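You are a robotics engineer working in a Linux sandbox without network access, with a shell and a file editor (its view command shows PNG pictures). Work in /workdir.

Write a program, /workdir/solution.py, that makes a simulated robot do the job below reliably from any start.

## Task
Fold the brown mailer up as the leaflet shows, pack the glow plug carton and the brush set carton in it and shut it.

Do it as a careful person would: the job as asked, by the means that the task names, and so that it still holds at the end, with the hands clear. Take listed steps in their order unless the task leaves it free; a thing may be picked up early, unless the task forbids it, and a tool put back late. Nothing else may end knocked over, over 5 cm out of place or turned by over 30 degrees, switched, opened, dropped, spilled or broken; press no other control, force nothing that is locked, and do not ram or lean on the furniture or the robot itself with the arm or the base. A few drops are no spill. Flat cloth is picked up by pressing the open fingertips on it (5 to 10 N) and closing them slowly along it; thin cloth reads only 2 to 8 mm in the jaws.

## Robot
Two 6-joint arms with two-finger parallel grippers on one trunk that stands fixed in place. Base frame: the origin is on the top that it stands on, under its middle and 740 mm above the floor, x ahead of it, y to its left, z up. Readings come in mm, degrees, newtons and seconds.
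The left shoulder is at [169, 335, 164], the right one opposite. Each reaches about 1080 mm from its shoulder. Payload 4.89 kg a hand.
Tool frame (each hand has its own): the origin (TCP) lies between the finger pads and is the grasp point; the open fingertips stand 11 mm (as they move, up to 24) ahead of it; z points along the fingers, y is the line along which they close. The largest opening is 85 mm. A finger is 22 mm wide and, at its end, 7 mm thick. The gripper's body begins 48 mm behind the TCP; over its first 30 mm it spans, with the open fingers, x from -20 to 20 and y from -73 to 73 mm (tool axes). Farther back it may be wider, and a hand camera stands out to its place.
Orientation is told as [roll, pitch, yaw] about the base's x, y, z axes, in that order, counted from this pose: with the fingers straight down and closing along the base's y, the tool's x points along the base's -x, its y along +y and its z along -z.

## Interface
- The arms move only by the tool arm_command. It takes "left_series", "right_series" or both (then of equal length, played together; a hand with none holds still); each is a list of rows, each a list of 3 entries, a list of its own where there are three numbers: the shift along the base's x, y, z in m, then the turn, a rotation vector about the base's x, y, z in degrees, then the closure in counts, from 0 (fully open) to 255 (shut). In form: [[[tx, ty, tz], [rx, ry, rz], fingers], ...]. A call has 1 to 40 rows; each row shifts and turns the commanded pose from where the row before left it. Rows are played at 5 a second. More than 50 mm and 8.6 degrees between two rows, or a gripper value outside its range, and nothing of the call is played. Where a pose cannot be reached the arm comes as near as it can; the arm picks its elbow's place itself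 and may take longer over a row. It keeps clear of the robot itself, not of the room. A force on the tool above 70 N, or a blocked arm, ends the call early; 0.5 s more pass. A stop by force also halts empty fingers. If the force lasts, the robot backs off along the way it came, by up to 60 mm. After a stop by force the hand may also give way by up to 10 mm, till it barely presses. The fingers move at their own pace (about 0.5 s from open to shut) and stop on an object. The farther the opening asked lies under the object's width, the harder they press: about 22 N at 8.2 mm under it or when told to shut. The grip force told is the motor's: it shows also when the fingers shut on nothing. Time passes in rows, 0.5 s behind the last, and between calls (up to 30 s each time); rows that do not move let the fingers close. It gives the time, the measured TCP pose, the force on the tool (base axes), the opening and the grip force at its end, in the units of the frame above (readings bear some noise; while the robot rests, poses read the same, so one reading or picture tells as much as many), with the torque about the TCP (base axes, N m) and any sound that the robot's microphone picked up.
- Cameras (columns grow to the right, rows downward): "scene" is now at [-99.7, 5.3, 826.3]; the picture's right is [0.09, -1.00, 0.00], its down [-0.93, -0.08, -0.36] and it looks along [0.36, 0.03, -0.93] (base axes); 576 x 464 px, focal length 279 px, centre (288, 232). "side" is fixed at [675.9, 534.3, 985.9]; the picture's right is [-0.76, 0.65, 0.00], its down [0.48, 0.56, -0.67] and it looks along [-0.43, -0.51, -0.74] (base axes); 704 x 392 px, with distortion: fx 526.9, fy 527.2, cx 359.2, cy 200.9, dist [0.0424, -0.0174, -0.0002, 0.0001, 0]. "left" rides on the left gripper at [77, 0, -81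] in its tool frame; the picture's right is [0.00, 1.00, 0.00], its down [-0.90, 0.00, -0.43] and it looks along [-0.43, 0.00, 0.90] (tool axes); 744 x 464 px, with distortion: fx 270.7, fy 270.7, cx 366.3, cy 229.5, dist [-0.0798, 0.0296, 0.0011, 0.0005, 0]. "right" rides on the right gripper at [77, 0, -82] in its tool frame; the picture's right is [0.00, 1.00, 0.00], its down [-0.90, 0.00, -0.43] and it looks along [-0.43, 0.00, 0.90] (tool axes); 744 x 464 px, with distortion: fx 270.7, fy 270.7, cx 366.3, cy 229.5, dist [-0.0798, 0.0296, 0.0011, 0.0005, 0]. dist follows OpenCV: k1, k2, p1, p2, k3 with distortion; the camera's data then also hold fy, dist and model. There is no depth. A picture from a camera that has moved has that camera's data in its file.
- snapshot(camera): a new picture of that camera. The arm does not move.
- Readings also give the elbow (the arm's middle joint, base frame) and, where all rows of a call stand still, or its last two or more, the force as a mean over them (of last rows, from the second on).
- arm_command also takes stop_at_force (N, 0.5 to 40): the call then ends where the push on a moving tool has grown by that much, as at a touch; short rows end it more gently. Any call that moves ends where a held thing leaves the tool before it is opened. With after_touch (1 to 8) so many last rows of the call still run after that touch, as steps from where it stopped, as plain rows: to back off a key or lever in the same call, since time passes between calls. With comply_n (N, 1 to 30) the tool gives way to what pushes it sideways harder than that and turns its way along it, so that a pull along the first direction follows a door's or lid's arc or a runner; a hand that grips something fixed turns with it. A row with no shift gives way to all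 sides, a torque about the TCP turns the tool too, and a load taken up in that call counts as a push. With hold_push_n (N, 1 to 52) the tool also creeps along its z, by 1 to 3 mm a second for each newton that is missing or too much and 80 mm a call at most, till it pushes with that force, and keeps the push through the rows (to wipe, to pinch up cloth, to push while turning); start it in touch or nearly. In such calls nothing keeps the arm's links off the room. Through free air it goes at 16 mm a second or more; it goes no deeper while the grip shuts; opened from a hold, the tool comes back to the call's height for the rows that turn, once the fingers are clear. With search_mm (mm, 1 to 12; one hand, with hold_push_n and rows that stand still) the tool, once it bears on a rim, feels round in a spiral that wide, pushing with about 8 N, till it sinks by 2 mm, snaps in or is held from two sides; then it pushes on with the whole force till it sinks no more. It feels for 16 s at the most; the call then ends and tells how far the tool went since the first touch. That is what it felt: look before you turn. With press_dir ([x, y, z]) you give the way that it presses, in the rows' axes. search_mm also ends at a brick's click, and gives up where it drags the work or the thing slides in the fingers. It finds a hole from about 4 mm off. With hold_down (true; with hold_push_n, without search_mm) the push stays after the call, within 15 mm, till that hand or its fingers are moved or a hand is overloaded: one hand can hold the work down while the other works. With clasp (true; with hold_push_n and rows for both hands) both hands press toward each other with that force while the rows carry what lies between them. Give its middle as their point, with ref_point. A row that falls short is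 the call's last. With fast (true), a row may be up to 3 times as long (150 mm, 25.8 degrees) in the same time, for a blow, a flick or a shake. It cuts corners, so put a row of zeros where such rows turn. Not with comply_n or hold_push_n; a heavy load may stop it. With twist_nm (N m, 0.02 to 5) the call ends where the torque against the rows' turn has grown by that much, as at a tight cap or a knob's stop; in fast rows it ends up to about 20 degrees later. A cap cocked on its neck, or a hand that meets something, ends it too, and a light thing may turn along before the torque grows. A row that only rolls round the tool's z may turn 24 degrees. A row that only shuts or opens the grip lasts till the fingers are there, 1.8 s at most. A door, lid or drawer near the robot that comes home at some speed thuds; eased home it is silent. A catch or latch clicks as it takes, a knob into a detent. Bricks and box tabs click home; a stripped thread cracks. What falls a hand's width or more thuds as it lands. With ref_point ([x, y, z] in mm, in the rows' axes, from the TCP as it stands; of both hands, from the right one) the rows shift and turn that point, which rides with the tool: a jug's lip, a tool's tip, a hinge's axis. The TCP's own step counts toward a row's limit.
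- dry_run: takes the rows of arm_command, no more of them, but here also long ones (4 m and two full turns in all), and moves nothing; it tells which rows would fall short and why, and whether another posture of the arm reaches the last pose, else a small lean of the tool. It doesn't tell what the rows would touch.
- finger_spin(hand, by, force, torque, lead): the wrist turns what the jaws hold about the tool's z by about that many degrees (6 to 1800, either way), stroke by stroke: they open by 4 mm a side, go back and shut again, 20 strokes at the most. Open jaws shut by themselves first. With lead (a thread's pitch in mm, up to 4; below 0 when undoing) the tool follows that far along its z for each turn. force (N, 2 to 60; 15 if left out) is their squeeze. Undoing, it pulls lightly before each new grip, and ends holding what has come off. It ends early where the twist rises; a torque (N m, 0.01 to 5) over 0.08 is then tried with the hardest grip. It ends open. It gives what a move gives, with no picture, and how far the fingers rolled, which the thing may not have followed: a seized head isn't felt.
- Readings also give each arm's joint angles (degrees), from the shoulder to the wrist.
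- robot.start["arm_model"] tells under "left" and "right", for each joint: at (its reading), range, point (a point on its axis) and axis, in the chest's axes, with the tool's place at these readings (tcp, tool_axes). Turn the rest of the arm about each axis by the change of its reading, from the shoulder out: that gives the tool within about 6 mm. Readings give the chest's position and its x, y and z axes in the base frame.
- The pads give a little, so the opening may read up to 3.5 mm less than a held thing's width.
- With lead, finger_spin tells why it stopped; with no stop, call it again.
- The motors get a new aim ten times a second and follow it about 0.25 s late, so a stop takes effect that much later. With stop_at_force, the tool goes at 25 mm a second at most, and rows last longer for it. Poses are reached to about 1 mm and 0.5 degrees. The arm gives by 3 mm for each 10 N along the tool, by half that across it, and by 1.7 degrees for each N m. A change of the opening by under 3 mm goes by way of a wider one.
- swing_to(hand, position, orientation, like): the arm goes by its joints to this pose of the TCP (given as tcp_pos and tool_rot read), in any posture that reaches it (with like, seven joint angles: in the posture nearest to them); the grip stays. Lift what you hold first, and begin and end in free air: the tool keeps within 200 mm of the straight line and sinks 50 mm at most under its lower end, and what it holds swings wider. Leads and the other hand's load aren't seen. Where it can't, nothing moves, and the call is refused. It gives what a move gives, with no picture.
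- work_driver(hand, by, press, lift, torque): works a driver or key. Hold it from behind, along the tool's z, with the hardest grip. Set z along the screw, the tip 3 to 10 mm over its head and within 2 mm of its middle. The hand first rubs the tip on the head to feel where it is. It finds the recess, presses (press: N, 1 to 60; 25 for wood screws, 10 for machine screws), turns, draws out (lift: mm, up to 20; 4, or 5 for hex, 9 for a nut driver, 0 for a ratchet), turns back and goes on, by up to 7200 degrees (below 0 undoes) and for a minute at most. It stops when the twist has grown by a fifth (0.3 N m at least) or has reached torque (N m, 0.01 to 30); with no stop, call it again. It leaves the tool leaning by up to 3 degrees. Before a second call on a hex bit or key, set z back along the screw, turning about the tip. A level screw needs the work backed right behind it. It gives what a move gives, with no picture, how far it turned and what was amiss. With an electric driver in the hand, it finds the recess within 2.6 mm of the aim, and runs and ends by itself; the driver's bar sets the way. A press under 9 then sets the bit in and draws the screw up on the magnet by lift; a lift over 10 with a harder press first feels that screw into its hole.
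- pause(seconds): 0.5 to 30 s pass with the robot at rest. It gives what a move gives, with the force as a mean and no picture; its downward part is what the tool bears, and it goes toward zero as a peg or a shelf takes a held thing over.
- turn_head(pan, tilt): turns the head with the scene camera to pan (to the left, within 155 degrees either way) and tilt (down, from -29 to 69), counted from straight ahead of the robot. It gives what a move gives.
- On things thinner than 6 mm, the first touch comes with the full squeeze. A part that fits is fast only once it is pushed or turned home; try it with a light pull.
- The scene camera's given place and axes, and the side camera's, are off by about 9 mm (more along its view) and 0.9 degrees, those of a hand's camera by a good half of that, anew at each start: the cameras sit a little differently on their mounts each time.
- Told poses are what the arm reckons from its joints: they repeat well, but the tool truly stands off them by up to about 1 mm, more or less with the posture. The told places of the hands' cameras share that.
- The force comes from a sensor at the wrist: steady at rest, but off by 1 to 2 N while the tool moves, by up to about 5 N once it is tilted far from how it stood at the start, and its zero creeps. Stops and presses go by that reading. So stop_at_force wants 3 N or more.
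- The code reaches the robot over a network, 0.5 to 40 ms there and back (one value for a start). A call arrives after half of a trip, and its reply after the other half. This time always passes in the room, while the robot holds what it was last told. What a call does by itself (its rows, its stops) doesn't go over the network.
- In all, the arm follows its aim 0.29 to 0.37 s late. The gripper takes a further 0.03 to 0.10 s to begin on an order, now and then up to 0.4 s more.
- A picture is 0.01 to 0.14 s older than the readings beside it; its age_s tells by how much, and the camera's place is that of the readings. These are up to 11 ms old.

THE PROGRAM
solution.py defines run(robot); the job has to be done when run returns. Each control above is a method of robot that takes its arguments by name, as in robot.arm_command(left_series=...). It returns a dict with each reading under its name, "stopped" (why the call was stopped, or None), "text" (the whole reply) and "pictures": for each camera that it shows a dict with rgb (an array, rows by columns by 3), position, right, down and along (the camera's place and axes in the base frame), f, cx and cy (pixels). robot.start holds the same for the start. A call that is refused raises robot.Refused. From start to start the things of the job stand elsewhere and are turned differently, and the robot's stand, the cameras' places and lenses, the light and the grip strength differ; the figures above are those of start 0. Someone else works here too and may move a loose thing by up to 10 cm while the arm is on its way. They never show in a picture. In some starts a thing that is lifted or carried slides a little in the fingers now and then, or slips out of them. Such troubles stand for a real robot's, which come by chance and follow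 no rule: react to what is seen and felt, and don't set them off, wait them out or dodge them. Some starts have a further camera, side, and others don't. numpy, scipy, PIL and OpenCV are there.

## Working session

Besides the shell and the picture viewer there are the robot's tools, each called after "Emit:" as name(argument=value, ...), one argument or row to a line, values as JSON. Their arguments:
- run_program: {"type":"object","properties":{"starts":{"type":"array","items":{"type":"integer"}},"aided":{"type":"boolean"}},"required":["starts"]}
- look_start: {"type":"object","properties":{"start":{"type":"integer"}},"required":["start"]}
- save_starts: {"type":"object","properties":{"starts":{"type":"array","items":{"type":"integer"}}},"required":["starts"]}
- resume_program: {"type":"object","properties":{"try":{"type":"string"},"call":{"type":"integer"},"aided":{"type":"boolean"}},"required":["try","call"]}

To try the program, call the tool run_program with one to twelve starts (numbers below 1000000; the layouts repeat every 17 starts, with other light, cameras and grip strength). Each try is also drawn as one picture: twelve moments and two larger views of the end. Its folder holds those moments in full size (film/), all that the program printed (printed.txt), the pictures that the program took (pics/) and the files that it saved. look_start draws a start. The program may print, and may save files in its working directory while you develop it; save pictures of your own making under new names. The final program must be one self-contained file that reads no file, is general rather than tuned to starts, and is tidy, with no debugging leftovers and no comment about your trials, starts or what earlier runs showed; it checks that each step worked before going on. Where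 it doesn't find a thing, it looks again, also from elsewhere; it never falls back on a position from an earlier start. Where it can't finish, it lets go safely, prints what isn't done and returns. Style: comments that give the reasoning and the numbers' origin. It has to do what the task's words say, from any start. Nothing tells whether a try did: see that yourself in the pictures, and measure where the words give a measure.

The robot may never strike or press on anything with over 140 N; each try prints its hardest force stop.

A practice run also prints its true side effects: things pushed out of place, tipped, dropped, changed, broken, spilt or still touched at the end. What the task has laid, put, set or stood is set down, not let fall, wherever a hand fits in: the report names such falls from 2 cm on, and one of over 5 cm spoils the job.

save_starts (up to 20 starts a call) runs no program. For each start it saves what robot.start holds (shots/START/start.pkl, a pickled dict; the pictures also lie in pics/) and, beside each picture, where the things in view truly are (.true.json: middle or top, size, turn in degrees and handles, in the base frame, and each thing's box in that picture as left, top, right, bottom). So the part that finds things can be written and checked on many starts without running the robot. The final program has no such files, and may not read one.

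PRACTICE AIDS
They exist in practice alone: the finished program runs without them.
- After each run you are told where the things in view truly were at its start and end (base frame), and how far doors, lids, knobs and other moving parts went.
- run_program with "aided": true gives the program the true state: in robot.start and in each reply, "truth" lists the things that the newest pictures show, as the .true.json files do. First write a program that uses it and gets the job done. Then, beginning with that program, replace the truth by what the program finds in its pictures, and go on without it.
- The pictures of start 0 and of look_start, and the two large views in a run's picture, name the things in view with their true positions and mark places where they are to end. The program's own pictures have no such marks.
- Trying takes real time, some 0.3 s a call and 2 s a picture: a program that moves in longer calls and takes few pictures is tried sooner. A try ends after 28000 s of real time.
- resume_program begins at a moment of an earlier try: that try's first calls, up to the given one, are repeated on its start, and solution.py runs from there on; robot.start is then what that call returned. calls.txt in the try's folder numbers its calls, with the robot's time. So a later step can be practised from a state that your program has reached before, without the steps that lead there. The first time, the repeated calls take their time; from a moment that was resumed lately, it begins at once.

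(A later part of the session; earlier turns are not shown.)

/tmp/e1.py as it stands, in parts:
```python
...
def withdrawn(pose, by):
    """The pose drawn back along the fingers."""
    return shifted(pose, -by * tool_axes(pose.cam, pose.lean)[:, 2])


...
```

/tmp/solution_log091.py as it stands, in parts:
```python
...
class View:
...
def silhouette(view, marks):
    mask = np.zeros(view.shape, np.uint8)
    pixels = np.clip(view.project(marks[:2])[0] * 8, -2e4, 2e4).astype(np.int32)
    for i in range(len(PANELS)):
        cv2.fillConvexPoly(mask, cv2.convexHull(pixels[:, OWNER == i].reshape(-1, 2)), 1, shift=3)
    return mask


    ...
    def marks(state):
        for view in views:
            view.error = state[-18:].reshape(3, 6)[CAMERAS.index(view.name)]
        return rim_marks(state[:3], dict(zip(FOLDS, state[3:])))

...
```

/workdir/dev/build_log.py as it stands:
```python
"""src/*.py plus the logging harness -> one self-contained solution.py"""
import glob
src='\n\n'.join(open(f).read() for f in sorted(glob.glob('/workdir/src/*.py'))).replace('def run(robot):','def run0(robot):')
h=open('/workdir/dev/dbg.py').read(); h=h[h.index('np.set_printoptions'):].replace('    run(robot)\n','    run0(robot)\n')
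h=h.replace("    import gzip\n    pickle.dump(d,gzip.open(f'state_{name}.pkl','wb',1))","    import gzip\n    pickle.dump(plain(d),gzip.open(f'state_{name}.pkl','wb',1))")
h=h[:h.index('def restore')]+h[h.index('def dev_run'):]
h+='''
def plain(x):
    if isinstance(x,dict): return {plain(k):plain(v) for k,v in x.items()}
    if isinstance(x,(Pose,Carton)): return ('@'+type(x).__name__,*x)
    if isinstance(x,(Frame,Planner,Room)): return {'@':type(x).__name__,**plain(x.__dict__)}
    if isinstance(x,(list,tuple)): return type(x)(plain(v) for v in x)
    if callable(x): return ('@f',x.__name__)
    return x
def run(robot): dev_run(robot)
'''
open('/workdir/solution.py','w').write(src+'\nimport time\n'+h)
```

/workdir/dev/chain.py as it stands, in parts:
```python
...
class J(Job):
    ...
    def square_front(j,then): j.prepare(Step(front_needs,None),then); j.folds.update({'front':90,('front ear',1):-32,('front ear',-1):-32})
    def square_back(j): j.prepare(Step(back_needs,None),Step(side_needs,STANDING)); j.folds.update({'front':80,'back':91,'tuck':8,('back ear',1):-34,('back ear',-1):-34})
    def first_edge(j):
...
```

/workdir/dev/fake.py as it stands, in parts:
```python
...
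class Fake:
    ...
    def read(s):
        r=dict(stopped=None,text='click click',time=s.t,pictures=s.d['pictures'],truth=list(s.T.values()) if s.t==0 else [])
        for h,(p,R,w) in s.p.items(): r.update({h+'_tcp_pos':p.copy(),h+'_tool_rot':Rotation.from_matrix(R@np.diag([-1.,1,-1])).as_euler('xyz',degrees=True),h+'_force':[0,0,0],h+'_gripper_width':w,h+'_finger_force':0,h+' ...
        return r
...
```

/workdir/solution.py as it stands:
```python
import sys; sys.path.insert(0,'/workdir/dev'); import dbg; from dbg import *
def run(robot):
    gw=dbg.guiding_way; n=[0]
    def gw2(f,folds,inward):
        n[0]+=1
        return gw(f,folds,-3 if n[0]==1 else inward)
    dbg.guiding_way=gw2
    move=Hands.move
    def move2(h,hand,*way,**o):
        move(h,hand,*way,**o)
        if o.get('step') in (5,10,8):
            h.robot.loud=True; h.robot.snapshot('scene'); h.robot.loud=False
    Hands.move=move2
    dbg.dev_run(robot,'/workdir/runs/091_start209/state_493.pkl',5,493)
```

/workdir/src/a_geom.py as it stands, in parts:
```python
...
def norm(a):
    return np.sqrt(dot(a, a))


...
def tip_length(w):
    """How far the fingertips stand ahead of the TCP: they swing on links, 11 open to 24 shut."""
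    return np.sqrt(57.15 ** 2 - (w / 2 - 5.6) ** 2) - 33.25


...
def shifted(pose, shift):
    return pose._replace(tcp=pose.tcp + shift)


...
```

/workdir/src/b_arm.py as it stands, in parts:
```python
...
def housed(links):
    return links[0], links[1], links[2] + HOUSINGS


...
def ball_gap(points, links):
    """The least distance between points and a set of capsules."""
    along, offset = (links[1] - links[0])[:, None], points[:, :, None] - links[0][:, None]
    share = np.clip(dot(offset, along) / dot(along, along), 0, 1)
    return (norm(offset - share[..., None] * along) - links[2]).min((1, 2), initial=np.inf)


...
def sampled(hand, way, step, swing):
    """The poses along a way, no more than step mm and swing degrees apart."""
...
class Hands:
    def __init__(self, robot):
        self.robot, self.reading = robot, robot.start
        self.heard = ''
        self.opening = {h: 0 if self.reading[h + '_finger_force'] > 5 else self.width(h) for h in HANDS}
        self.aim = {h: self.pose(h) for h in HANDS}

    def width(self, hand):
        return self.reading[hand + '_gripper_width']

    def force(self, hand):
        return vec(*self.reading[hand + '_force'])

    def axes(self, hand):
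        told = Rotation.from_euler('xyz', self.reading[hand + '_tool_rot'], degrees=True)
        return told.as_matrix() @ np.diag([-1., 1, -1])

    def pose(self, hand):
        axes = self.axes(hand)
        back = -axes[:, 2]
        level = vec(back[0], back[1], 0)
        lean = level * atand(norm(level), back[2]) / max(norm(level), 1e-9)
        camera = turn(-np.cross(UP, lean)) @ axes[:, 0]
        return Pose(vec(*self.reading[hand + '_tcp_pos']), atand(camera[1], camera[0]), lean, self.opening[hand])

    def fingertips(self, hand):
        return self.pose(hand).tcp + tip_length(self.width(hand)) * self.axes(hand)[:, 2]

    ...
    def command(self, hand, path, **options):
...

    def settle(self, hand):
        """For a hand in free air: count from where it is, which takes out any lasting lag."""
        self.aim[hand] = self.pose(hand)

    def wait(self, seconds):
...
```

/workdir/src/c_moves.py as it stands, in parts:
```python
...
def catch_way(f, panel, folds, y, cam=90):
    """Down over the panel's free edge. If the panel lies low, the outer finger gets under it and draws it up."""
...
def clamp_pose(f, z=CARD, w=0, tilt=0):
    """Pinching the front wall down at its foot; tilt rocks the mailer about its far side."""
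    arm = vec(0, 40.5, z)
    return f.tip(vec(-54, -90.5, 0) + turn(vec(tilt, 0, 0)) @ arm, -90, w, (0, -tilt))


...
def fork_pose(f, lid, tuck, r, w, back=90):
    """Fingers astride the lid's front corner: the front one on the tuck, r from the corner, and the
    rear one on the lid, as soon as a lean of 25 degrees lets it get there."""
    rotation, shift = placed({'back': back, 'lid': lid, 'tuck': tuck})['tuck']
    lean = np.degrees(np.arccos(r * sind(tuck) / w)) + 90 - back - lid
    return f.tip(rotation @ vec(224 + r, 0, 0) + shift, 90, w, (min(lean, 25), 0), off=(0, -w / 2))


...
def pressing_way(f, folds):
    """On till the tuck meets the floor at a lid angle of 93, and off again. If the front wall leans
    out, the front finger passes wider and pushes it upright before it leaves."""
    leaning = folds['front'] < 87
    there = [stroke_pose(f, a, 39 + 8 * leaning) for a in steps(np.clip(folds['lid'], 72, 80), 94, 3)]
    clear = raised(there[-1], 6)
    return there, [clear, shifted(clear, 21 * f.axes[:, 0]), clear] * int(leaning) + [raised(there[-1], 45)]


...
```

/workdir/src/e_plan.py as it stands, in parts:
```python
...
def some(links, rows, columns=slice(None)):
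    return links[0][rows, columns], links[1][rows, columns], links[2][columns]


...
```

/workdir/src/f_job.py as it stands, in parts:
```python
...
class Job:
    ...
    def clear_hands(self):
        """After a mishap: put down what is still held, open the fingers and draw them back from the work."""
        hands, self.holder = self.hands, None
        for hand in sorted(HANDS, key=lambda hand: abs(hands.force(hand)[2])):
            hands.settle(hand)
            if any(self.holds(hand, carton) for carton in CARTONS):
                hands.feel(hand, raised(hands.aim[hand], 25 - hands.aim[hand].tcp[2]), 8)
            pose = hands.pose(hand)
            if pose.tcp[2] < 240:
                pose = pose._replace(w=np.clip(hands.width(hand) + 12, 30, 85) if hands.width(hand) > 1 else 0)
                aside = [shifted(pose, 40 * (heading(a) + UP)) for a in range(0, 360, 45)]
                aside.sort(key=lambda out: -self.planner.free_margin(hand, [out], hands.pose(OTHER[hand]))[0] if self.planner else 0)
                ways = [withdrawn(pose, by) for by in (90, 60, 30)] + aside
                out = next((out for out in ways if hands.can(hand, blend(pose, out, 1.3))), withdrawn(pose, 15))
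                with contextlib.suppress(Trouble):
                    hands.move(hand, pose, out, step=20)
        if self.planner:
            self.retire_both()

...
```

```bash
cd /workdir; cat > /tmp/e3.py <<'E'
import sys; sys.path.insert(0,'/tmp'); from ed import sub
sub('/workdir/dev/chain.py',"j.folds.update({'front':80,'back':91,","j.sweeps['back']+=1; j.folds.update({'front':80,'back':91,")
sub('c_moves',"shifted(clear, 21 * f.axes[:, 0])","shifted(clear, 26 * f.axes[:, 0])")
sub('f_job','''        for hand in sorted(HANDS, key=lambda hand: abs(hands.force(hand)[2])):
            hands.settle(hand)
''','''        hands.settle(*HANDS)
        for hand in sorted(HANDS, key=lambda hand: abs(hands.force(hand)[2])):
''')
sub('b_arm','''    def settle(self, hand):
        """For a hand in free air: count from where it is, which takes out any lasting lag."""
        self.aim[hand] = self.pose(hand)
''','''    def settle(self, *hands):
        """For hands that need not press: count from where they are, which takes out any lasting lag."""
        self.aim.update({hand: self.pose(hand) for hand in hands})
''')
sub('b_arm',"            self.aim = {h: self.pose(h) for h in HANDS}\n        return self.reading['stopped']","            self.settle(*HANDS)\n        return self.reading['stopped']")
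E
python3 /tmp/e3.py; export OMP_NUM_THREADS=1 OPENBLAS_NUM_THREADS=1; (timeout 150 python3 dev/chain.py 3 2 7 9 > /tmp/c1.txt 2>&1 & timeout 150 python3 dev/chain.py 10 12 14 1 > /tmp/c2.txt 2>&1; wait); cat /tmp/c1.txt /tmp/c2.txt
```

```text
3: tuck_edge-1l=9 >r1(18)162,-144,-60 front_edge-1l=18 >r5(10)180,-144,-170 front+1r=25 back+1r=16 >r1(21)162,-108,-130 >l2(2)216,108,20 side-1r=8 >r2(15)108,-126,-40 side+1l=10 open-1r=25 pack25/17 shut-1r=11 143s
10: tuck_edge+1l=15 >l1(25)234,72,20 front_edge+1r=25 front-1r=18 back+1l=25 >l1(25)360,72,-30 side+1l=25 >l1(24)198,108,40 side-1r=23 open+1l=25 pack25/25 shut+1l=25 18s
12: tuck_edge-1l=16 >l2(13)234,72,60 front_edge+1r=25 front-1r=19 back+1l=25 >r1(25)234,72,40 side-1r=25 >r1(20)270,-108,-20 side+1l=25 open-1r=25 pack25/25 shut-1r=25 22s
```

```bash
cd /workdir; sed -n '1,/^class Room/p' src/d_see.py
```

```text
# ---------------------------------------------------------------- pictures

def colour_masks(rgb):
    """Hues as measured: mat 162-189, card 30-35, yellow carton 38-46, blue carton 215-219. Glare takes
    the saturation down to 0.12 on the mat, 0.6 on the yellow and 0.37 on the blue."""
    hsv = cv2.cvtColor(cv2.GaussianBlur(rgb, (0, 0), 0.8).astype(np.float32) / 255, cv2.COLOR_RGB2HSV)
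    hue, saturation, value = np.moveaxis(hsv, 2, 0)
    return {'mat': (abs(hue - 173) < 26) & (saturation > 0.11),
            'card': (abs(hue - 31) < 14) & (saturation > 0.24) & (saturation < 0.57),
            'white': (saturation <= 0.24) & (value > 1.15 * np.median(value)),
            'yellow': (abs(hue - 44) < 12) & (saturation > 0.57),
            'blue': (abs(hue - 219) < 11) & (saturation > 0.3)}


class View:
    """A picture with its camera, its colours and the pixels that the robot itself hides."""

    def __init__(self, name, picture, links, error=np.zeros(6)):
        """error: the shift and turn by which the camera truly sits off its told place."""
        self.name, self.error, rgb = name, error, np.ascontiguousarray(picture['rgb'], np.uint8)
        self.position, self.shape = vec(*picture['position']), rgb.shape[:2]
        self.axes = np.array([picture[k] for k in ('right', 'down', 'along')], float).T
        self.focal = vec(picture['f'], picture.get('fy', picture['f']))
        self.centre, self.dist = vec(picture['cx'], picture['cy']), picture.get('dist', np.zeros(5))
        self.picture, self.links, self.rgb = picture, links, rgb  # dev
        masks = self.masks = colour_masks(rgb)
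        # Red minus blue falls sharply at the card's edge, and hardly at a shadow's.
        self.warmth = cv2.GaussianBlur(rgb[..., 0].astype(np.float32) - rgb[..., 2], (0, 0), 0.7)
        hidden = np.zeros(self.shape, np.uint8)
        for first, last, radius in zip(*links):
            balls = np.linspace(first, last, 30)
            for ball in balls[norm(balls - self.position) > radius + 25]:
                pixels, ahead = self.project(ball + (radius + 8) * BALL, clip=True)
                if ahead.any():
                    cv2.fillConvexPoly(hidden, cv2.convexHull(pixels[ahead].astype(np.int32)), 1)
        clear = masks['clear'] = hidden == 0
        # For or against a thing being in a pixel. Beyond the mat, brown may as well be the floor.
        mat, table = ndimage.binary_erosion(masks['mat'] & clear), np.zeros(self.shape, np.float32)
        patches = blobs(ndimage.binary_opening(mat, iterations=2), 1000, 1)
        if patches:
            cv2.fillConvexPoly(table, cv2.convexHull(cv2.findNonZero(np.any(patches, 0).astype(np.uint8))), 1)
        # The leaflet's drawings are brown too, but have white all round them.
        sheet = ndimage.binary_opening(masks['white'] & ~masks['mat'] & clear, iterations=2)
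        drawn = ndimage.binary_fill_holes(ndimage.binary_closing(sheet, iterations=4))
        self.evidence = {'card': (masks['card'] & clear & ~drawn) * table - mat}
        for colour in ('yellow', 'blue'):
            printed = np.select([masks[colour], masks['mat'] | masks['card']], [1, -1], 0.3) * clear
            self.evidence[colour] = cv2.GaussianBlur(printed.astype(np.float32), (0, 0), 1)

    def project(self, points, clip=False):
        """Pixels of these points, and which are in the picture."""
        local = ((points - self.position) @ self.axes - self.error[:3]) @ turn(self.error[3:])
        ahead = local[..., 2] > 5
        flat = local[..., :2] / np.maximum(local[..., 2:], 5)
        x, y, rr = flat[..., 0], flat[..., 1], np.minimum(dot(flat, flat), 3.5)
        k1, k2, p1, p2, k3 = self.dist
        flat = flat * (1 + rr * (k1 + rr * (k2 + rr * k3)))[..., None]
        flat += np.stack([2 * p1 * x * y + p2 * (rr + 2 * x * x), p1 * (rr + 2 * y * y) + 2 * p2 * x * y], -1)
        pixels = self.centre + self.focal * flat - 0.5
        size = vec(*self.shape[::-1])
        return pixels, ahead if clip else ahead & ((pixels > 2) & (pixels < size - 3)).all(-1)

    def under(self, image, points):
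        """The image's values where these points show; 0 for those outside it."""
        pixels, inside = self.project(points)
        return sample(image, pixels) * inside

    def shows(self, points, colour):
        return self.under(self.masks[colour] & self.masks['clear'], points)


def sample(image, pixels):
    return image[tuple(np.clip(pixels[..., i] + 0.5, 0, image.shape[1 - i] - 1).astype(int) for i in (1, 0))]


BALL = np.array([cosd(up) * heading(a) + sind(up) * UP for up in range(-75, 90, 30) for a in range(0, 360, 30)])


# ---------------------------------------------------------------- fitting the mailer's model to pictures
# A state is the mailer's place, then its fold angles, then each camera's error.

FOLDS = list(PANELS)[1:]
CAMERAS = ('scene', *HANDS)
RIMS = [rim_points(panel.outline, 7) for panel in PANELS.values()]
OWNER = np.concatenate([[i] * len(rim[0]) for i, rim in enumerate(RIMS)])
RIM, OUTWARD = (np.vstack(part) for part in zip(*RIMS))
# For each rim point: on the card's two faces, and 1 mm farther along the rim.
RIM_MARKS = np.stack([RIM, RIM + CARD * UP, RIM + np.cross(UP, OUTWARD)])


def rim_marks(place, folds):
    rotation, shift = (np.array(part)[OWNER] for part in zip(*placed(folds).values()))
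    return Frame(*place).world(np.einsum('nij,...nj->...ni', rotation, RIM_MARKS) + shift)


def face_points(folds):
    """Points spread evenly over the card, in the mailer's frame."""
    grid = [(x, y) for x in steps(-112, 275, 18) for y in steps(-218, 218, 18)]
    return np.array([rotation @ vec(*point, CARD) + shift for name, (rotation, shift) in placed(folds).items() for point in grid
                     if cv2.pointPolygonTest(np.float32(PANELS[name].outline), point, False) > 0])


def silhouette(view, marks):
    mask = np.zeros(view.shape, np.uint8)
    pixels = np.clip(view.project(marks[:2])[0] * 8, -2e4, 2e4).astype(np.int32)
    for i in range(len(PANELS)):
        cv2.fillConvexPoly(mask, cv2.convexHull(pixels[:, OWNER == i].reshape(-1, 2)), 1, shift=3)
    return mask


def support(views, place, folds):
    """The card-coloured area within the model's outline, less all other area there (square cm)."""
    marks = rim_marks(place, folds)
    if marks[0, :, 2].min() < -8:
        return -np.inf
    return sum(view.evidence['card'][silhouette(view, marks) > 0].sum() * (norm(marks[0].mean(0) - view.position) / view.focal[0]) ** 2
               for view in views) / 100


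def searched(views, colour, points, place, reach, swing, spacings):
    """The place within reach and swing of the given one that puts most of the points on the colour,
    and the mean evidence for it."""
    for spacing in spacings:
        shifts = steps(-reach, reach, spacing)
        tried = [place + np.array(list(itertools.product(shifts, shifts, [a]))) for a in steps(-swing, swing, spacing / 2)]
        scores = np.array([sum(view.under(view.evidence[colour], carried(places, points)).mean(1) for view in views) for places in tried])
        place, reach, swing = np.vstack(tried)[scores.argmax()], spacing, spacing
    return place, scores.max()


def mailer_near(views, place, folds, reach, swing):
    return searched(views, 'card', face_points(folds), place, reach, swing, (np.clip(reach / 10, 8, 18), 4))[0]


def carton_in(views, carton, table):
    """The carton's place, or None. Of the patches of its colour on the table, the one that best fills
    its outline and does not reach beyond it."""
    size, found = vec(*carton.size), []
    rim, outward = rim_points(carton_corners(carton)[:, :2], 12)
    hull = np.vstack([rim - outward, rim - outward + size * UP, rim / 2 + size * UP])
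    for patch in blobs(np.any([view.shows(PLAN + size * UP, carton.colour) for view in views], 0) & table, 500)[:4]:
        place, score = searched(views, carton.colour, hull, PLAN[patch].mean(0), 42, 90, (14, 5, 1.5))
        filling, beyond = (max(view.shows(carried(place[None], points), carton.colour).mean() for view in views)
                           for points in (0.7 * rim + size * UP, rim + 30 * outward))
        if filling > 0.25 and beyond < 0.3 and score > 0.25:
            found.append((score, place))
    return max(found, key=lambda one: one[0])[1] if found else None


def in_box(view, f, carton):
    """Whether the box holds a patch of the carton's colour as large as a tenth of its top."""
    floor = f.world([(x, y, 30) for x in steps(-44, 44, 4) for y in steps(-76, 76, 4)])
    in_box.share = 16 * view.shows(floor, carton.colour).sum() / (carton.size[0] * carton.size[1])  # dev
    return 16 * view.shows(floor, carton.colour).sum() > carton.size[0] * carton.size[1] / 10


def edges(view, marks, reach):
    """For the rim points on the model's outline, the card's edge within reach (pixels) in the picture:
    each point's face and number, its outward normal, and how far out the edge is on that normal."""
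    pixels, inside = view.project(marks)
    along = pixels[2] - pixels[0]
    normal = along[:, ::-1] * (1, -1) / np.maximum(norm(along), 1e-6)[:, None]
    mask, distance = silhouette(view, marks), norm(marks[0] - view.position)
    normal *= np.where(sample(mask, pixels[0] + 4 * normal), -1, 1)[:, None]
    face = (dot(pixels[1] - pixels[0], normal) > 0).astype(int)
    start = pixels[face, np.arange(len(face))]
    free = ~sample(mask, start + vec(1.6, 3, 5)[:, None, None] * normal).any(0)
    index = np.flatnonzero(free & inside[0] & (norm(along) > 0.2 * view.focal[0] / distance))
    start, normal = start[index], normal[index]
    offsets = steps(-reach - 1, reach + 1, 0.25)
    lines = start[:, None] + offsets[:, None] * normal[:, None]
    profile = ndimage.map_coordinates(view.warmth, np.moveaxis(lines, 2, 0)[::-1], order=1, mode='nearest')
    fall = profile[:, :-8] - profile[:, 8:]
    best = np.argmax(fall, 1)
    found = start + offsets[4 + best, None] * normal
    inner, outer = found - 3 * normal, found + 3 * normal
    good = (fall.max(1) > 14) & (abs(offsets[4 + best]) < reach)
    good &= sample(view.masks['card'], inner) & sample(view.masks['mat'], outer)
    return face[index][good], index[good], normal[good], dot(found, normal)[good]


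def fitted(views, state, given, spread):
    """Gauss-Newton on the outline's edges; spread is how far each figure may be off the given one.
    Returns the state and the number of edge points that it explains."""
    def marks(state):
        for view in views:
            view.error = state[-18:].reshape(3, 6)[CAMERAS.index(view.name)]
        return rim_marks(state[:3], dict(zip(FOLDS, state[3:])))

    def misses(state):
        points = marks(state)
        return np.concatenate([dot(view.project(points[face, index])[0], normal) - out
                               for view, (face, index, normal, out) in zip(views, found)])
    free = np.eye(len(state))[spread > 0]
    for reach in (10, 7, 5, 4, 3, 3):
        points = marks(state)
        found = [edges(view, points, reach) for view in views]
        for _ in range(2):
            miss = misses(state)
            slopes = np.array([(misses(state + 0.05 * unit) - miss) / 0.05 for unit in free])
            weighted, prior = slopes / (1 + (4 * miss / reach) ** 2), (free @ spread) ** -2.0
            inverse = np.linalg.inv(weighted @ slopes.T + np.diag(prior))
            state = state - inverse @ (weighted @ miss + prior * (free @ (state - given))) @ free
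    return state, int((abs(misses(state)) < 1).sum())


def blank_in(views, table):
    """Roughly where the flat blank lies; a part of it may be under an arm."""
    card = np.any([view.under(view.evidence['card'], PLAN) > 0 for view in views], 0) & table
    patches = blobs(ndimage.binary_opening(card, iterations=2), 8000)
    if not patches:
        raise Trouble('the mailer was not found')
    return mailer_near(views, PLAN[patches[0]].mean(0), {}, 170, 180)


def calibrated(views, place):
    """The flat blank's place and the cameras' errors, whose spreads are those that the robot's data name.
    Each camera starts from the shift that it shows on its own."""
    flat, errors = np.zeros(len(FOLDS)), []
    for name in CAMERAS:
        own = [view for view in views if view.name == name][-1:]
        errors += [(place - mailer_near(own, place, {}, 48, 4)) * (1, 1, 0) @ own[0].axes, np.zeros(3)]
    spread = np.concatenate([(30, 30, 10), flat, (5, 5, 12, 0.5, 0.5, 0.5), (3, 3, 8, 0.3, 0.3, 0.3) * 2])
    state, given = np.concatenate([place, flat, *errors]), np.concatenate([place, flat, np.zeros(18)])
    for _ in range(2):
        state, edge_count = fitted(views, state, given, spread)
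    if edge_count < 500:
        raise Trouble("the blank's outline was not found")
    calibrated.n = edge_count  # dev
    return state[:3], state[-18:]


def refolded(views, place, folds, loose):
    """Try each loose crease at other angles. It takes a clear gain to leave the angle that is expected."""
    for name in loose:
        angles = np.array([folds[name], *range(-30, 131, 10)])
        scores = np.array([support(views, place, {**folds, name: a}) for a in angles])
        folds = {**folds, name: angles[np.argmax(scores - 6 * (angles != angles[0]) - abs(angles - angles[0]) / 10)]}
    return folds


def mailer_in(views, place, folds, errors, loose):
    """The mailer's place and folds, starting from the expected ones; None if no outline fits.
    Somebody may have moved it by 100 mm, or a slide gone wrong, so the search widens twice."""
    spread = np.concatenate([(10, 10, 5), np.full(len(FOLDS), 4), np.zeros(18)])
    for reach, swing, creases in ((16, 6, loose), (16, 6, ()), (130, 45, loose), (300, 180, loose)):
        found = mailer_near(views, place, folds, reach, swing), folds
        for _ in range(2):
            state = np.concatenate([found[0], list(found[1].values()), errors])
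            state, edge_count = fitted(views, state, state, spread)
            found = state[:3], refolded(views, state[:3], dict(zip(FOLDS, state[3:].round())), creases)
        marks = rim_marks(*found)
        covered = np.concatenate([view.evidence['card'][silhouette(view, marks) > 0] for view in views])
        mailer_in.stats = edge_count, (covered < 0).sum() / max(1, (covered > 0).sum())  # dev
        if edge_count > 60 and (covered < 0).sum() < 0.025 * (covered > 0).sum():
            return found


# ---------------------------------------------------------------- the table and what stands on it

CELL = 5
CORNER = vec(-500, -850, 0)
PLAN = CORNER + CELL * np.moveaxis(np.indices((270, 340, 1)), 0, -1)[:, :, 0]


def seen(views, colour):
    return np.any([view.shows(PLAN, colour) for view in views], 0)


def filled(points):
    """The convex hull of these points, on the plan."""
    mask = np.zeros(PLAN.shape[:2], np.uint8)
    cells = np.round((points - CORNER)[:, 1::-1] / CELL).astype(np.int32)
    return cv2.fillConvexPoly(mask, cv2.convexHull(cells), 1) > 0


def blobs(mask, least, cell=CELL):
    """The patches of a mask that are larger than `least` (on the plan, square millimetres), largest first."""
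    labels, count = ndimage.label(mask)
    sizes = np.bincount(labels.ravel())
    return [labels == i for i in sorted(range(1, count + 1), key=lambda i: -sizes[i]) if sizes[i] * cell ** 2 > least]


def grown(mask, by):
    return ndimage.distance_transform_edt(~mask) * CELL <= by


def lookup(field, points):
    cells = np.round((points - CORNER) / CELL).astype(int)
    return field[tuple(np.clip(cells[..., i], 0, n - 1) for i, n in enumerate(field.shape))]


class Room:
```

```bash
cd /workdir; cat > /tmp/e4.py <<'E'
import sys; sys.path.insert(0,'/tmp'); from ed import sub
sub('b_arm',"                self.command(other, [pressed])","                self.command(other, sampled(other, [self.aim[other], pressed], 12, 8.2))")
sub('b_arm',"# What the robot's own guard keeps free round each link, as dry runs tell it.","# What the robot's own guard against meeting itself keeps free round each link.")
E
python3 /tmp/e4.py; cat dev/build.py; python3 dev/build.py; head -20 solution.py; wc solution.py; python3 - <<'E'
import ast,re,collections
s=open('/workdir/solution.py').read(); t=ast.parse(s)
loads=collections.Counter()
for n in ast.walk(t):
    if isinstance(n,ast.Name) and isinstance(n.ctx,ast.Load): loads[n.id]+=1
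    if isinstance(n,ast.Attribute) and isinstance(n.ctx,ast.Load): loads[n.attr]+=1
for n in ast.walk(t):
    if isinstance(n,(ast.FunctionDef,ast.ClassDef)) and not loads[n.name]: print('unused def',n.name)
    if isinstance(n,ast.Attribute) and isinstance(n.ctx,ast.Store) and not loads[n.attr]: print('unused attr',n.attr)
    if isinstance(n,ast.alias) and not loads[n.asname or n.name]: print('unused import',n.name)
for n in t.body:
    if isinstance(n,ast.Assign):
        for m in ast.walk(n):
            if isinstance(m,ast.Name) and isinstance(m.ctx,ast.Store) and not loads[m.id]: print('unused global',m.id)
for f in ast.walk(t):
    if isinstance(f,ast.FunctionDef):
        L={m.id for m in ast.walk(f) if isinstance(m,ast.Name) and isinstance(m.ctx,ast.Load)}
        for m in ast.walk(f):
            if isinstance(m,ast.Name) and isinstance(m.ctx,ast.Store) and m.id not in L and m.id!='_': print('unused local',f.name,m.id)
        for a in f.args.args:
            if a.arg not in L and a.arg!='self': print('unused arg',f.name,a.arg)
import builtins
defined={n.name for n in ast.walk(t) if isinstance(n,(ast.FunctionDef,ast.ClassDef))}|{n.id for n in ast.walk(t) if isinstance(n,ast.Name) and isinstance(n.ctx,ast.Store)}|{n.arg for n in ast.walk(t) if isinstance(n,ast.arg)}|{n.asname or n.name for n in ast.walk(t) if isinstance(n,ast.alias)}|set(dir(builtins))|{n.name for n in ast.walk(t) if isinstance(n,ast.ExceptHandler)}
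print('undefined',{n.id for n in ast.walk(t) if isinstance(n,ast.Name)}-defined)
print([ (i,len(l)) for i,l in enumerate(s.split('\n'),1) if len(l)>135]); print(re.findall(r'.*(?:print\(|open\(|truth|dev).*',s))
E
```

```text
"""src/*.py without the lines marked '# dev' -> solution.py"""
import glob
parts=['\n'.join(l for l in open(f).read().split('\n') if not l.endswith('# dev')).strip('\n') for f in sorted(glob.glob('/workdir/src/*.py'))]
open('/workdir/solution.py','w').write('\n\n\n'.join(parts)+'\n')
import contextlib
import itertools
from collections import namedtuple

import cv2
import numpy as np
from scipy import ndimage, sparse
from scipy.sparse.csgraph import dijkstra
from scipy.spatial.transform import Rotation

# ---------------------------------------------------------------- geometry (mm, degrees)

HANDS = ('left', 'right')
OTHER = {'left': 'right', 'right': 'left'}
SIGN = {'left': 1, 'right': -1}
UP = np.array([0., 0., 1.])


def vec(*values):
    return np.array(values, float)
 2000 12519 99904 solution.py
unused def run
unused def __init__
unused def __init__
unused def fingertips
unused def __init__
unused def __init__
unused def __init__
unused def __init__
undefined set()
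[(697, 145), (711, 143), (855, 138), (1175, 145)]
['    def footprint(self, carton):', '        self.planner.room.arrange([self.footprint(carton) for carton in self.cartons if carton != handled],', "                print('Looking again:', trouble)", "                print('Trying again:', trouble)", "        print('The mailer is folded, packed and shut.')", '        print(f\'Stopped because {trouble}. Not done: {", ".join(stage[0] for stage in stages)}.\')']
```

```bash
cd /workdir; grep -n fingertips dev/build_log.py | cut -c1-160; for n in 697 711 855 1175; do sed -n "${n}p" solution.py; done; cat > /tmp/e5.py <<'E'
import sys; sys.path.insert(0,'/tmp'); from ed import sub
sub('b_arm','''    def fingertips(self, hand):
        return self.pose(hand).tcp + tip_length(self.width(hand)) * self.axes(hand)[:, 2]

''','''    def fingertips(self, hand):  # dev
        return self.pose(hand).tcp + tip_length(self.width(hand)) * self.axes(hand)[:, 2]  # dev
''')
sub('a_geom','import contextlib\n','''"""Fold a roll-end mailer from its flat blank, pack two cartons in it and shut it.

A model of the blank is fitted to the cameras' pictures, which gives its place and the angle of every
crease. One hand holds the mailer down while the other folds, in the leaflet's order: front and back
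walls, ears, side walls rolled over the ears, lid wings, then the cartons, and last the lid with its
tuck. Between the steps the mailer is slid to where both arms can work on it. After each step the
robot looks again and repeats what is still lacking.
"""
import contextlib
''')
sub('c_moves','''    poses = [(fork_pose(f, *corner), {**folds, 'lid': corner[0], 'tuck': corner[1]}) for corner in [(-25, 62, 38, 50), *SHUTTING[::3]]]
''','''    poses = [(fork_pose(f, *corner), {**folds, 'lid': corner[0], 'tuck': corner[1]})
             for corner in [(-25, 62, 38, 50), *SHUTTING[::3]]]
''')
sub('c_moves','''    return clamp_pose(f), [(pose, folds) for pose in poses] + [(pose, {**folds, ('outer', 1): a}) for pose, a in ((enter[1], 12), (rise[4], 45))]
''','''    rising = [(pose, {**folds, ('outer', 1): a}) for pose, a in ((enter[1], 12), (rise[4], 45))]
    return clamp_pose(f), [(pose, folds) for pose in poses] + rising
''')
sub('c_moves','''    return None, [(pose, folds) for pose in catch_way(f, panel, folds, y)[3::-3]] + [(withdrawn(catch_way(f, panel, folds, y)[-1], 70), folds)]
''','''    way = catch_way(f, panel, folds, y)
    return None, [(pose, folds) for pose in (way[3], way[0], withdrawn(way[-1], 70))]
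''')
sub('d_see','''    return sum(view.evidence['card'][silhouette(view, marks) > 0].sum() * (norm(marks[0].mean(0) - view.position) / view.focal[0]) ** 2
               for view in views) / 100
''','''    middle = marks[0].mean(0)
    return sum(view.evidence['card'][silhouette(view, marks) > 0].sum() * (norm(middle - view.position) / view.focal[0]) ** 2
               for view in views) / 100
''')
sub('e_plan','''            found += [ball_gap(high, thing) for thing in (MAST, some(housed(links), slice(None), slice(7)), some(housed(other), live, slice(7)))]
            margin[live] = np.min(found, 0)
''','''            robot = MAST, some(housed(links), slice(None), slice(7)), some(housed(other), live, slice(7))
            margin[live] = np.min(found + [ball_gap(high, part) for part in robot], 0)
''')
E
python3 /tmp/e5.py && python3 dev/build.py && python3 -c "
import solution" && awk 'length>135' solution.py; grep -n "def series" -B5 solution.py; rm -rf /tmp/src_094; cp -r src /tmp/src_094; export OMP_NUM_THREADS=1 OPENBLAS_NUM_THREADS=1; timeout 60 python3 dev/chain.py 10; python3 -c "print([(n,n%17) for n in range(306,323)])"
```

```text
    return clamp_pose(f), [(pose, folds) for pose in poses] + [(pose, {**folds, ('outer', 1): a}) for pose, a in ((enter[1], 12), (rise[4], 45))]
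    return None, [(pose, folds) for pose in catch_way(f, panel, folds, y)[3::-3]] + [(withdrawn(catch_way(f, panel, folds, y)[-1], 70), folds)]
        scores = np.array([sum(view.under(view.evidence[colour], carried(places, points)).mean(1) for view in views) for places in tried])
            found += [ball_gap(high, thing) for thing in (MAST, some(housed(links), slice(None), slice(7)), some(housed(other), live, slice(7)))]
        scores = np.array([sum(view.under(view.evidence[colour], carried(places, points)).mean(1) for view in views) for places in tried])
320-        level = vec(back[0], back[1], 0)
321-        lean = level * atand(norm(level), back[2]) / max(norm(level), 1e-9)
322-        camera = turn(-np.cross(UP, lean)) @ axes[:, 0]
323-        return Pose(vec(*self.reading[hand + '_tcp_pos']), atand(camera[1], camera[0]), lean, self.opening[hand])
324-
325:    def series(self, hand, path):
10: tuck_edge+1l=15 >l1(25)234,72,20 front_edge+1r=25 front-1r=18 back+1l=25 >l1(25)360,72,-30 side+1l=25 >l1(24)198,108,40 side-1r=23 open+1l=25 pack25/25 shut+1l=25 23s
[(306, 0), (307, 1), (308, 2), (309, 3), (310, 4), (311, 5), (312, 6), (313, 7), (314, 8), (315, 9), (316, 10), (317, 11), (318, 12), (319, 13), (320, 14), (321, 15), (322, 16)]
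```

```bash
cd /workdir; cat > /tmp/e6.py <<'E'
import sys; sys.path.insert(0,'/tmp'); from ed import sub
sub('d_see','''.mean(1) for view in views) for places in tried])''','''.mean(1) for view in views)
                           for places in tried])''')
E
python3 /tmp/e6.py && python3 dev/build.py && python3 -c "import solution" && rm -rf /tmp/src_094 && cp -r src /tmp/src_094 && cp solution.py /tmp/solution_clean_094.py
```

```text
(no output)
```

Emit:
run_program(
  starts=[306,307,308,309,310,311,312,313,314,315,316,320],
  aided=false,
)

```text
start 306: the program ran to its end; ended at 961 s after 641 calls; force stops 0; side effects: none; picture: runs/094_start306/film.png
truly, at the start (base frame, mm): brown mailer middle [277.0, 49.0, 2.0], turned 80.0 degrees; glow plug carton middle [171.0, -321.0, 9.0], turned -67.0 degrees; brown mailer inside top [273.0, 49.0, 3.0], turned 80.0 degrees; brush set carton middle [103.0, 297.0, 10.0], turned 42.0 degrees; brown mailer left front ear middle [340.0, -76.0, 2.0], turned to -0.0 degrees (shut 90.0, open 0.0); brown mailer front wall middle [362.0, 33.0, 2.0], turned to 0.0 degrees (shut 90.0, open 0.0); brown mailer left outer wall middle [254.0, -73.0, 2.0], turned to -0.0 degrees (shut 90.0, open 0.0); brown mailer left wall top middle [248.0, -108.0, 2.0], turned to 0.0 degrees (shut 90.0, open 0.0); brown mailer right front ear middle [381.0, 143.0, 2.0], turned to -0.0 degrees (shut 90.0, open 0.0); brown mailer left inner wall middle [242.0, -143.0, 2.0], turned to 0.0 degrees (shut 90.0, open 0.0)
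truly, at the end (base frame, mm): brown mailer middle [269.0, -107.0, 2.0], turned -112.0 degrees; glow plug carton middle [268.0, -105.0, 12.0], turned -112.0 degrees; brown mailer inside top [273.0, -108.0, 3.0], turned -112.0 degrees; brush set carton middle [272.0, -107.0, 31.0], turned -112.0 degrees; brown mailer right wall top middle [237.0, -188.0, 67.0], turned to 89.1 degrees (shut 90.0, open 0.0); brown mailer right back ear middle [264.0, -199.0, 32.0], turned to 89.5 degrees (shut 90.0, open 0.0); brown mailer right lid wing middle [241.0, -181.0, 40.0], turned to 89.1 degrees (shut 90.0, open 0.0); brown mailer back wall middle [319.0, -126.0, 34.0], turned to 91.2 degrees (shut 90.0, open 0.0); brown mailer right outer wall middle [236.0, -191.0, 34.0], turned to 89.6 degrees (shut 90.0, open 0.0); brown mailer right inner wall middle [238.0, -184.0, 35.0], turned to 90.3 degrees (shut 90.0, open 0.0); brown mailer lid middle [270.0, -107.0, 64.0], turned to 91.3 degrees (shut 90.0, open 0.0); brown mailer right front ear middle [209.0, -177.0, 33.0], turned to 89.5 degrees (shut 90.0, open 0.0); brown mailer left wall top middle [302.0, -25.0, 67.0], turned to 86.6 degrees (shut 90.0, open 0.0); brown mailer left back ear middle [329.0, -36.0, 32.0], turned to 89.5 degrees (shut 90.0, open 0.0); brown mailer tuck flap middle [222.0, -87.0, 33.0], turned to 88.3 degrees (shut 90.0, open 0.0); brown mailer left lid wing middle [300.0, -33.0, 40.0], turned to 89.1 degrees (shut 90.0, open 0.0)
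truly, parts that move: brown mailer left front ear turns from 90 (shut) to 0 (open) degrees: -0 at the start, -63.7 to 153.6 on the way, 89.5 at the end; brown mailer front wall turns from 90 (shut) to 0 (open) degrees: 0 at the start, 0 to 156.7 on the way, 89.1 at the end; brown mailer left outer wall turns from 90 (shut) to 0 (open) degrees: -0 at the start, -0 to 90.2 on the way, 89.6 at the end; brown mailer left wall top turns from 90 (shut) to 0 (open) degrees: 0 at the start, -0.4 to 98.8 on the way, 86.6 at the end; brown mailer right front ear turns from 90 (shut) to 0 (open) degrees: -0 at the start, -63.7 to 150.9 on the way, 89.5 at the end; brown mailer left inner wall turns from 90 (shut) to 0 (open) degrees: 0 at the start, 0 to 109.3 on the way, 92.7 at the end; brown mailer right inner wall turns from 90 (shut) to 0 (open) degrees: 0 at the start, 0 to 109.6 on the way, 90.3 at the end; brown mailer right wall top turns from 90 (shut) to 0 (open) degrees: 0 at the start, -0.9 to 97.6 on the way, 89.1 at the end
Trying again: the right arm finds no way to where it should go
Trying again: the right arm finds no way to where it should go
The mailer is folded, packed and shut.

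start 307: the program ran to its end; ended at 464 s after 251 calls; force stops 0; side effects: post box on the floor; picture: runs/094_start307/film.png
truly, at the start (base frame, mm): brown mailer middle [244.0, 5.0, 2.0], turned 96.0 degrees; glow plug carton middle [192.0, -322.0, 9.0], turned 45.0 degrees; brown mailer inside top [240.0, 5.0, 3.0], turned 96.0 degrees; brush set carton middle [224.0, 393.0, 10.0], turned -39.0 degrees; brown mailer left front ear middle [341.0, -96.0, 2.0], turned to -0.0 degrees (shut 90.0, open 0.0); brown mailer left inner wall middle [266.0, -188.0, 2.0], turned to 0.0 degrees (shut 90.0, open 0.0); brown mailer right front ear middle [316.0, 125.0, 2.0], turned to -0.0 degrees (shut 90.0, open 0.0); brown mailer left wall top middle [262.0, -153.0, 2.0], turned to 0.0 degrees (shut 90.0, open 0.0); brown mailer left outer wall middle [258.0, -117.0, 2.0], turned to -0.0 degrees (shut 90.0, open 0.0); brown mailer right inner wall middle [222.0, 199.0, 2.0], turned to 0.0 degrees (shut 90.0, open 0.0); brown mailer right wall top middle [226.0, 164.0, 2.0], turned to 0.0 degrees (shut 90.0, open 0.0); brown mailer front wall middle [329.0, 15.0, 2.0], turned to 0.0 degrees (shut 90.0, open 0.0); brown mailer right outer wall middle [230.0, 128.0, 2.0], turned to -0.0 degrees (shut 90.0, open 0.0)
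truly, at the end (base frame, mm): brown mailer middle [1037.0, 189.0, -659.0], turned 122.0 degrees; glow plug carton middle [341.0, -530.0, 9.0], turned -40.0 degrees; brush set carton middle [338.0, 553.0, 10.0], turned -60.0 degrees
truly, parts that move: brown mailer left front ear turns from 90 (shut) to 0 (open) degrees: -0 at the start, -60.3 to -0 on the way, -28.3 at the end; brown mailer left inner wall turns from 90 (shut) to 0 (open) degrees: 0 at the start, 0 to 0 on the way, -0 at the end; brown mailer right front ear turns from 90 (shut) to 0 (open) degrees: -0 at the start, -60.3 to -0 on the way, -28.4 at the end; brown mailer left wall top turns from 90 (shut) to 0 (open) degrees: 0 at the start, 0 to 0 on the way, -0 at the end; brown mailer left outer wall turns from 90 (shut) to 0 (open) degrees: -0 at the start, -0 to 0.4 on the way, 0 at the end; brown mailer right inner wall turns from 90 (shut) to 0 (open) degrees: 0 at the start, 0 to 1.2 on the way, 0.7 at the end; brown mailer right wall top turns from 90 (shut) to 0 (open) degrees: 0 at the start, -0.8 to 0.6 on the way, -0.8 at the end; brown mailer front wall turns from 90 (shut) to 0 (open) degrees: 0 at the start, 0 to 155.6 on the way, 81.1 at the end
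Trying again: the mailer has been moved
Stopped because the mailer cannot be made out. Not done: folding the sides, opening the lid, packing the cartons, shutting the lid.

start 308: the program ran to its end; ended at 916 s after 436 calls; force stops 0; side effects: none; picture: runs/094_start308/film.png
truly, at the start (base frame, mm): brown mailer middle [120.0, -174.0, 2.0], turned -84.0 degrees; glow plug carton middle [137.0, 196.0, 9.0], turned -138.0 degrees; brown mailer inside top [124.0, -174.0, 3.0], turned -84.0 degrees; brush set carton middle [231.0, -367.0, 10.0], turned 88.0 degrees; leaflet middle [510.0, -193.0, 133.0], turned -88.0 degrees; brown mailer tuck flap middle [371.0, -146.0, 2.0], turned to -0.0 degrees (shut 90.0, open 0.0); brown mailer left lid wing middle [279.0, -52.0, 2.0], turned to 0.0 degrees (shut 90.0, open 0.0); brown mailer lid middle [290.0, -155.0, 2.0], turned to -0.0 degrees (shut 90.0, open 0.0); brown mailer left back ear middle [192.0, -54.0, 2.0], turned to 0.0 degrees (shut 90.0, open 0.0); brown mailer right lid wing middle [302.0, -258.0, 2.0], turned to 0.0 degrees (shut 90.0, open 0.0); brown mailer back wall middle [206.0, -165.0, 2.0], turned to -0.0 degrees (shut 90.0, open 0.0)
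truly, at the end (base frame, mm): brown mailer middle [345.0, 182.0, 2.0], turned -108.0 degrees; glow plug carton middle [343.0, 182.0, 12.0], turned 72.0 degrees; brush set carton middle [344.0, 182.0, 31.0], turned 73.0 degrees; brown mailer left wall top middle [371.0, 265.0, 67.0], turned to 88.4 degrees (shut 90.0, open 0.0); leaflet middle [510.0, -193.0, 133.0], turned -88.0 degrees; brown mailer left lid wing middle [370.0, 257.0, 40.0], turned to 89.1 degrees (shut 90.0, open 0.0); brown mailer left outer wall middle [372.0, 268.0, 34.0], turned to 89.6 degrees (shut 90.0, open 0.0); brown mailer left inner wall middle [370.0, 262.0, 35.0], turned to 90.9 degrees (shut 90.0, open 0.0); brown mailer left back ear middle [399.0, 256.0, 32.0], turned to 89.5 degrees (shut 90.0, open 0.0); brown mailer lid middle [345.0, 182.0, 64.0], turned to 91.3 degrees (shut 90.0, open 0.0); brown mailer left front ear middle [342.0, 274.0, 33.0], turned to 89.5 degrees (shut 90.0, open 0.0); brown mailer back wall middle [395.0, 165.0, 34.0], turned to 91.2 degrees (shut 90.0, open 0.0); brown mailer front wall middle [293.0, 198.0, 34.0], turned to 89.1 degrees (shut 90.0, open 0.0); brown mailer tuck flap middle [296.0, 197.0, 33.0], turned to 88.3 degrees (shut 90.0, open 0.0); brown mailer right wall top middle [318.0, 98.0, 67.0], turned to 86.4 degrees (shut 90.0, open 0.0); brown mailer right lid wing middle [321.0, 105.0, 40.0], turned to 89.1 degrees (shut 90.0, open 0.0)
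truly, parts that move: brown mailer tuck flap turns from 90 (shut) to 0 (open) degrees: -0 at the start, -13.1 to 109.3 on the way, 88.3 at the end; brown mailer left lid wing turns from 90 (shut) to 0 (open) degrees: 0 at the start, 0 to 147.5 on the way, 89.1 at the end; brown mailer lid turns from 90 (shut) to 0 (open) degrees: -0 at the start, -55.6 to 91.4 on the way, 91.3 at the end; brown mailer left back ear turns from 90 (shut) to 0 (open) degrees: 0 at the start, -74.2 to 152.1 on the way, 89.5 at the end; brown mailer right lid wing turns from 90 (shut) to 0 (open) degrees: 0 at the start, 0 to 147 on the way, 89.1 at the end; brown mailer back wall turns from 90 (shut) to 0 (open) degrees: -0 at the start, -0 to 161.3 on the way, 91.2 at the end; brown mailer right back ear turns from 90 (shut) to 0 (open) degrees: 0 at the start, -74.2 to 148.3 on the way, 89.4 at the end; brown mailer right wall top turns from 90 (shut) to 0 (open) degrees: 0 at the start, -0.5 to 99.3 on the way, 86.4 at the end
The mailer is folded, packed and shut.

start 309: the program ran to its end; ended at 751 s after 235 calls; force stops 0; side effects: post box left dust is still touched; picture: runs/094_start309/film.png
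truly, at the start (base frame, mm): brown mailer middle [35.0, -178.0, 2.0], turned -97.0 degrees; glow plug carton middle [168.0, 168.0, 9.0], turned 19.0 degrees; brown mailer inside top [39.0, -179.0, 3.0], turned -97.0 degrees; brush set carton middle [247.0, -380.0, 10.0], turned -92.0 degrees; leaflet middle [495.0, -60.0, 133.0], turned -76.0 degrees; brown mailer left lid wing middle [218.0, -97.0, 2.0], turned to 0.0 degrees (shut 90.0, open 0.0); brown mailer tuck flap middle [285.0, -210.0, 2.0], turned to -0.0 degrees (shut 90.0, open 0.0); brown mailer lid middle [205.0, -200.0, 2.0], turned to -0.0 degrees (shut 90.0, open 0.0); brown mailer left back ear middle [133.0, -78.0, 2.0], turned to 0.0 degrees (shut 90.0, open 0.0)
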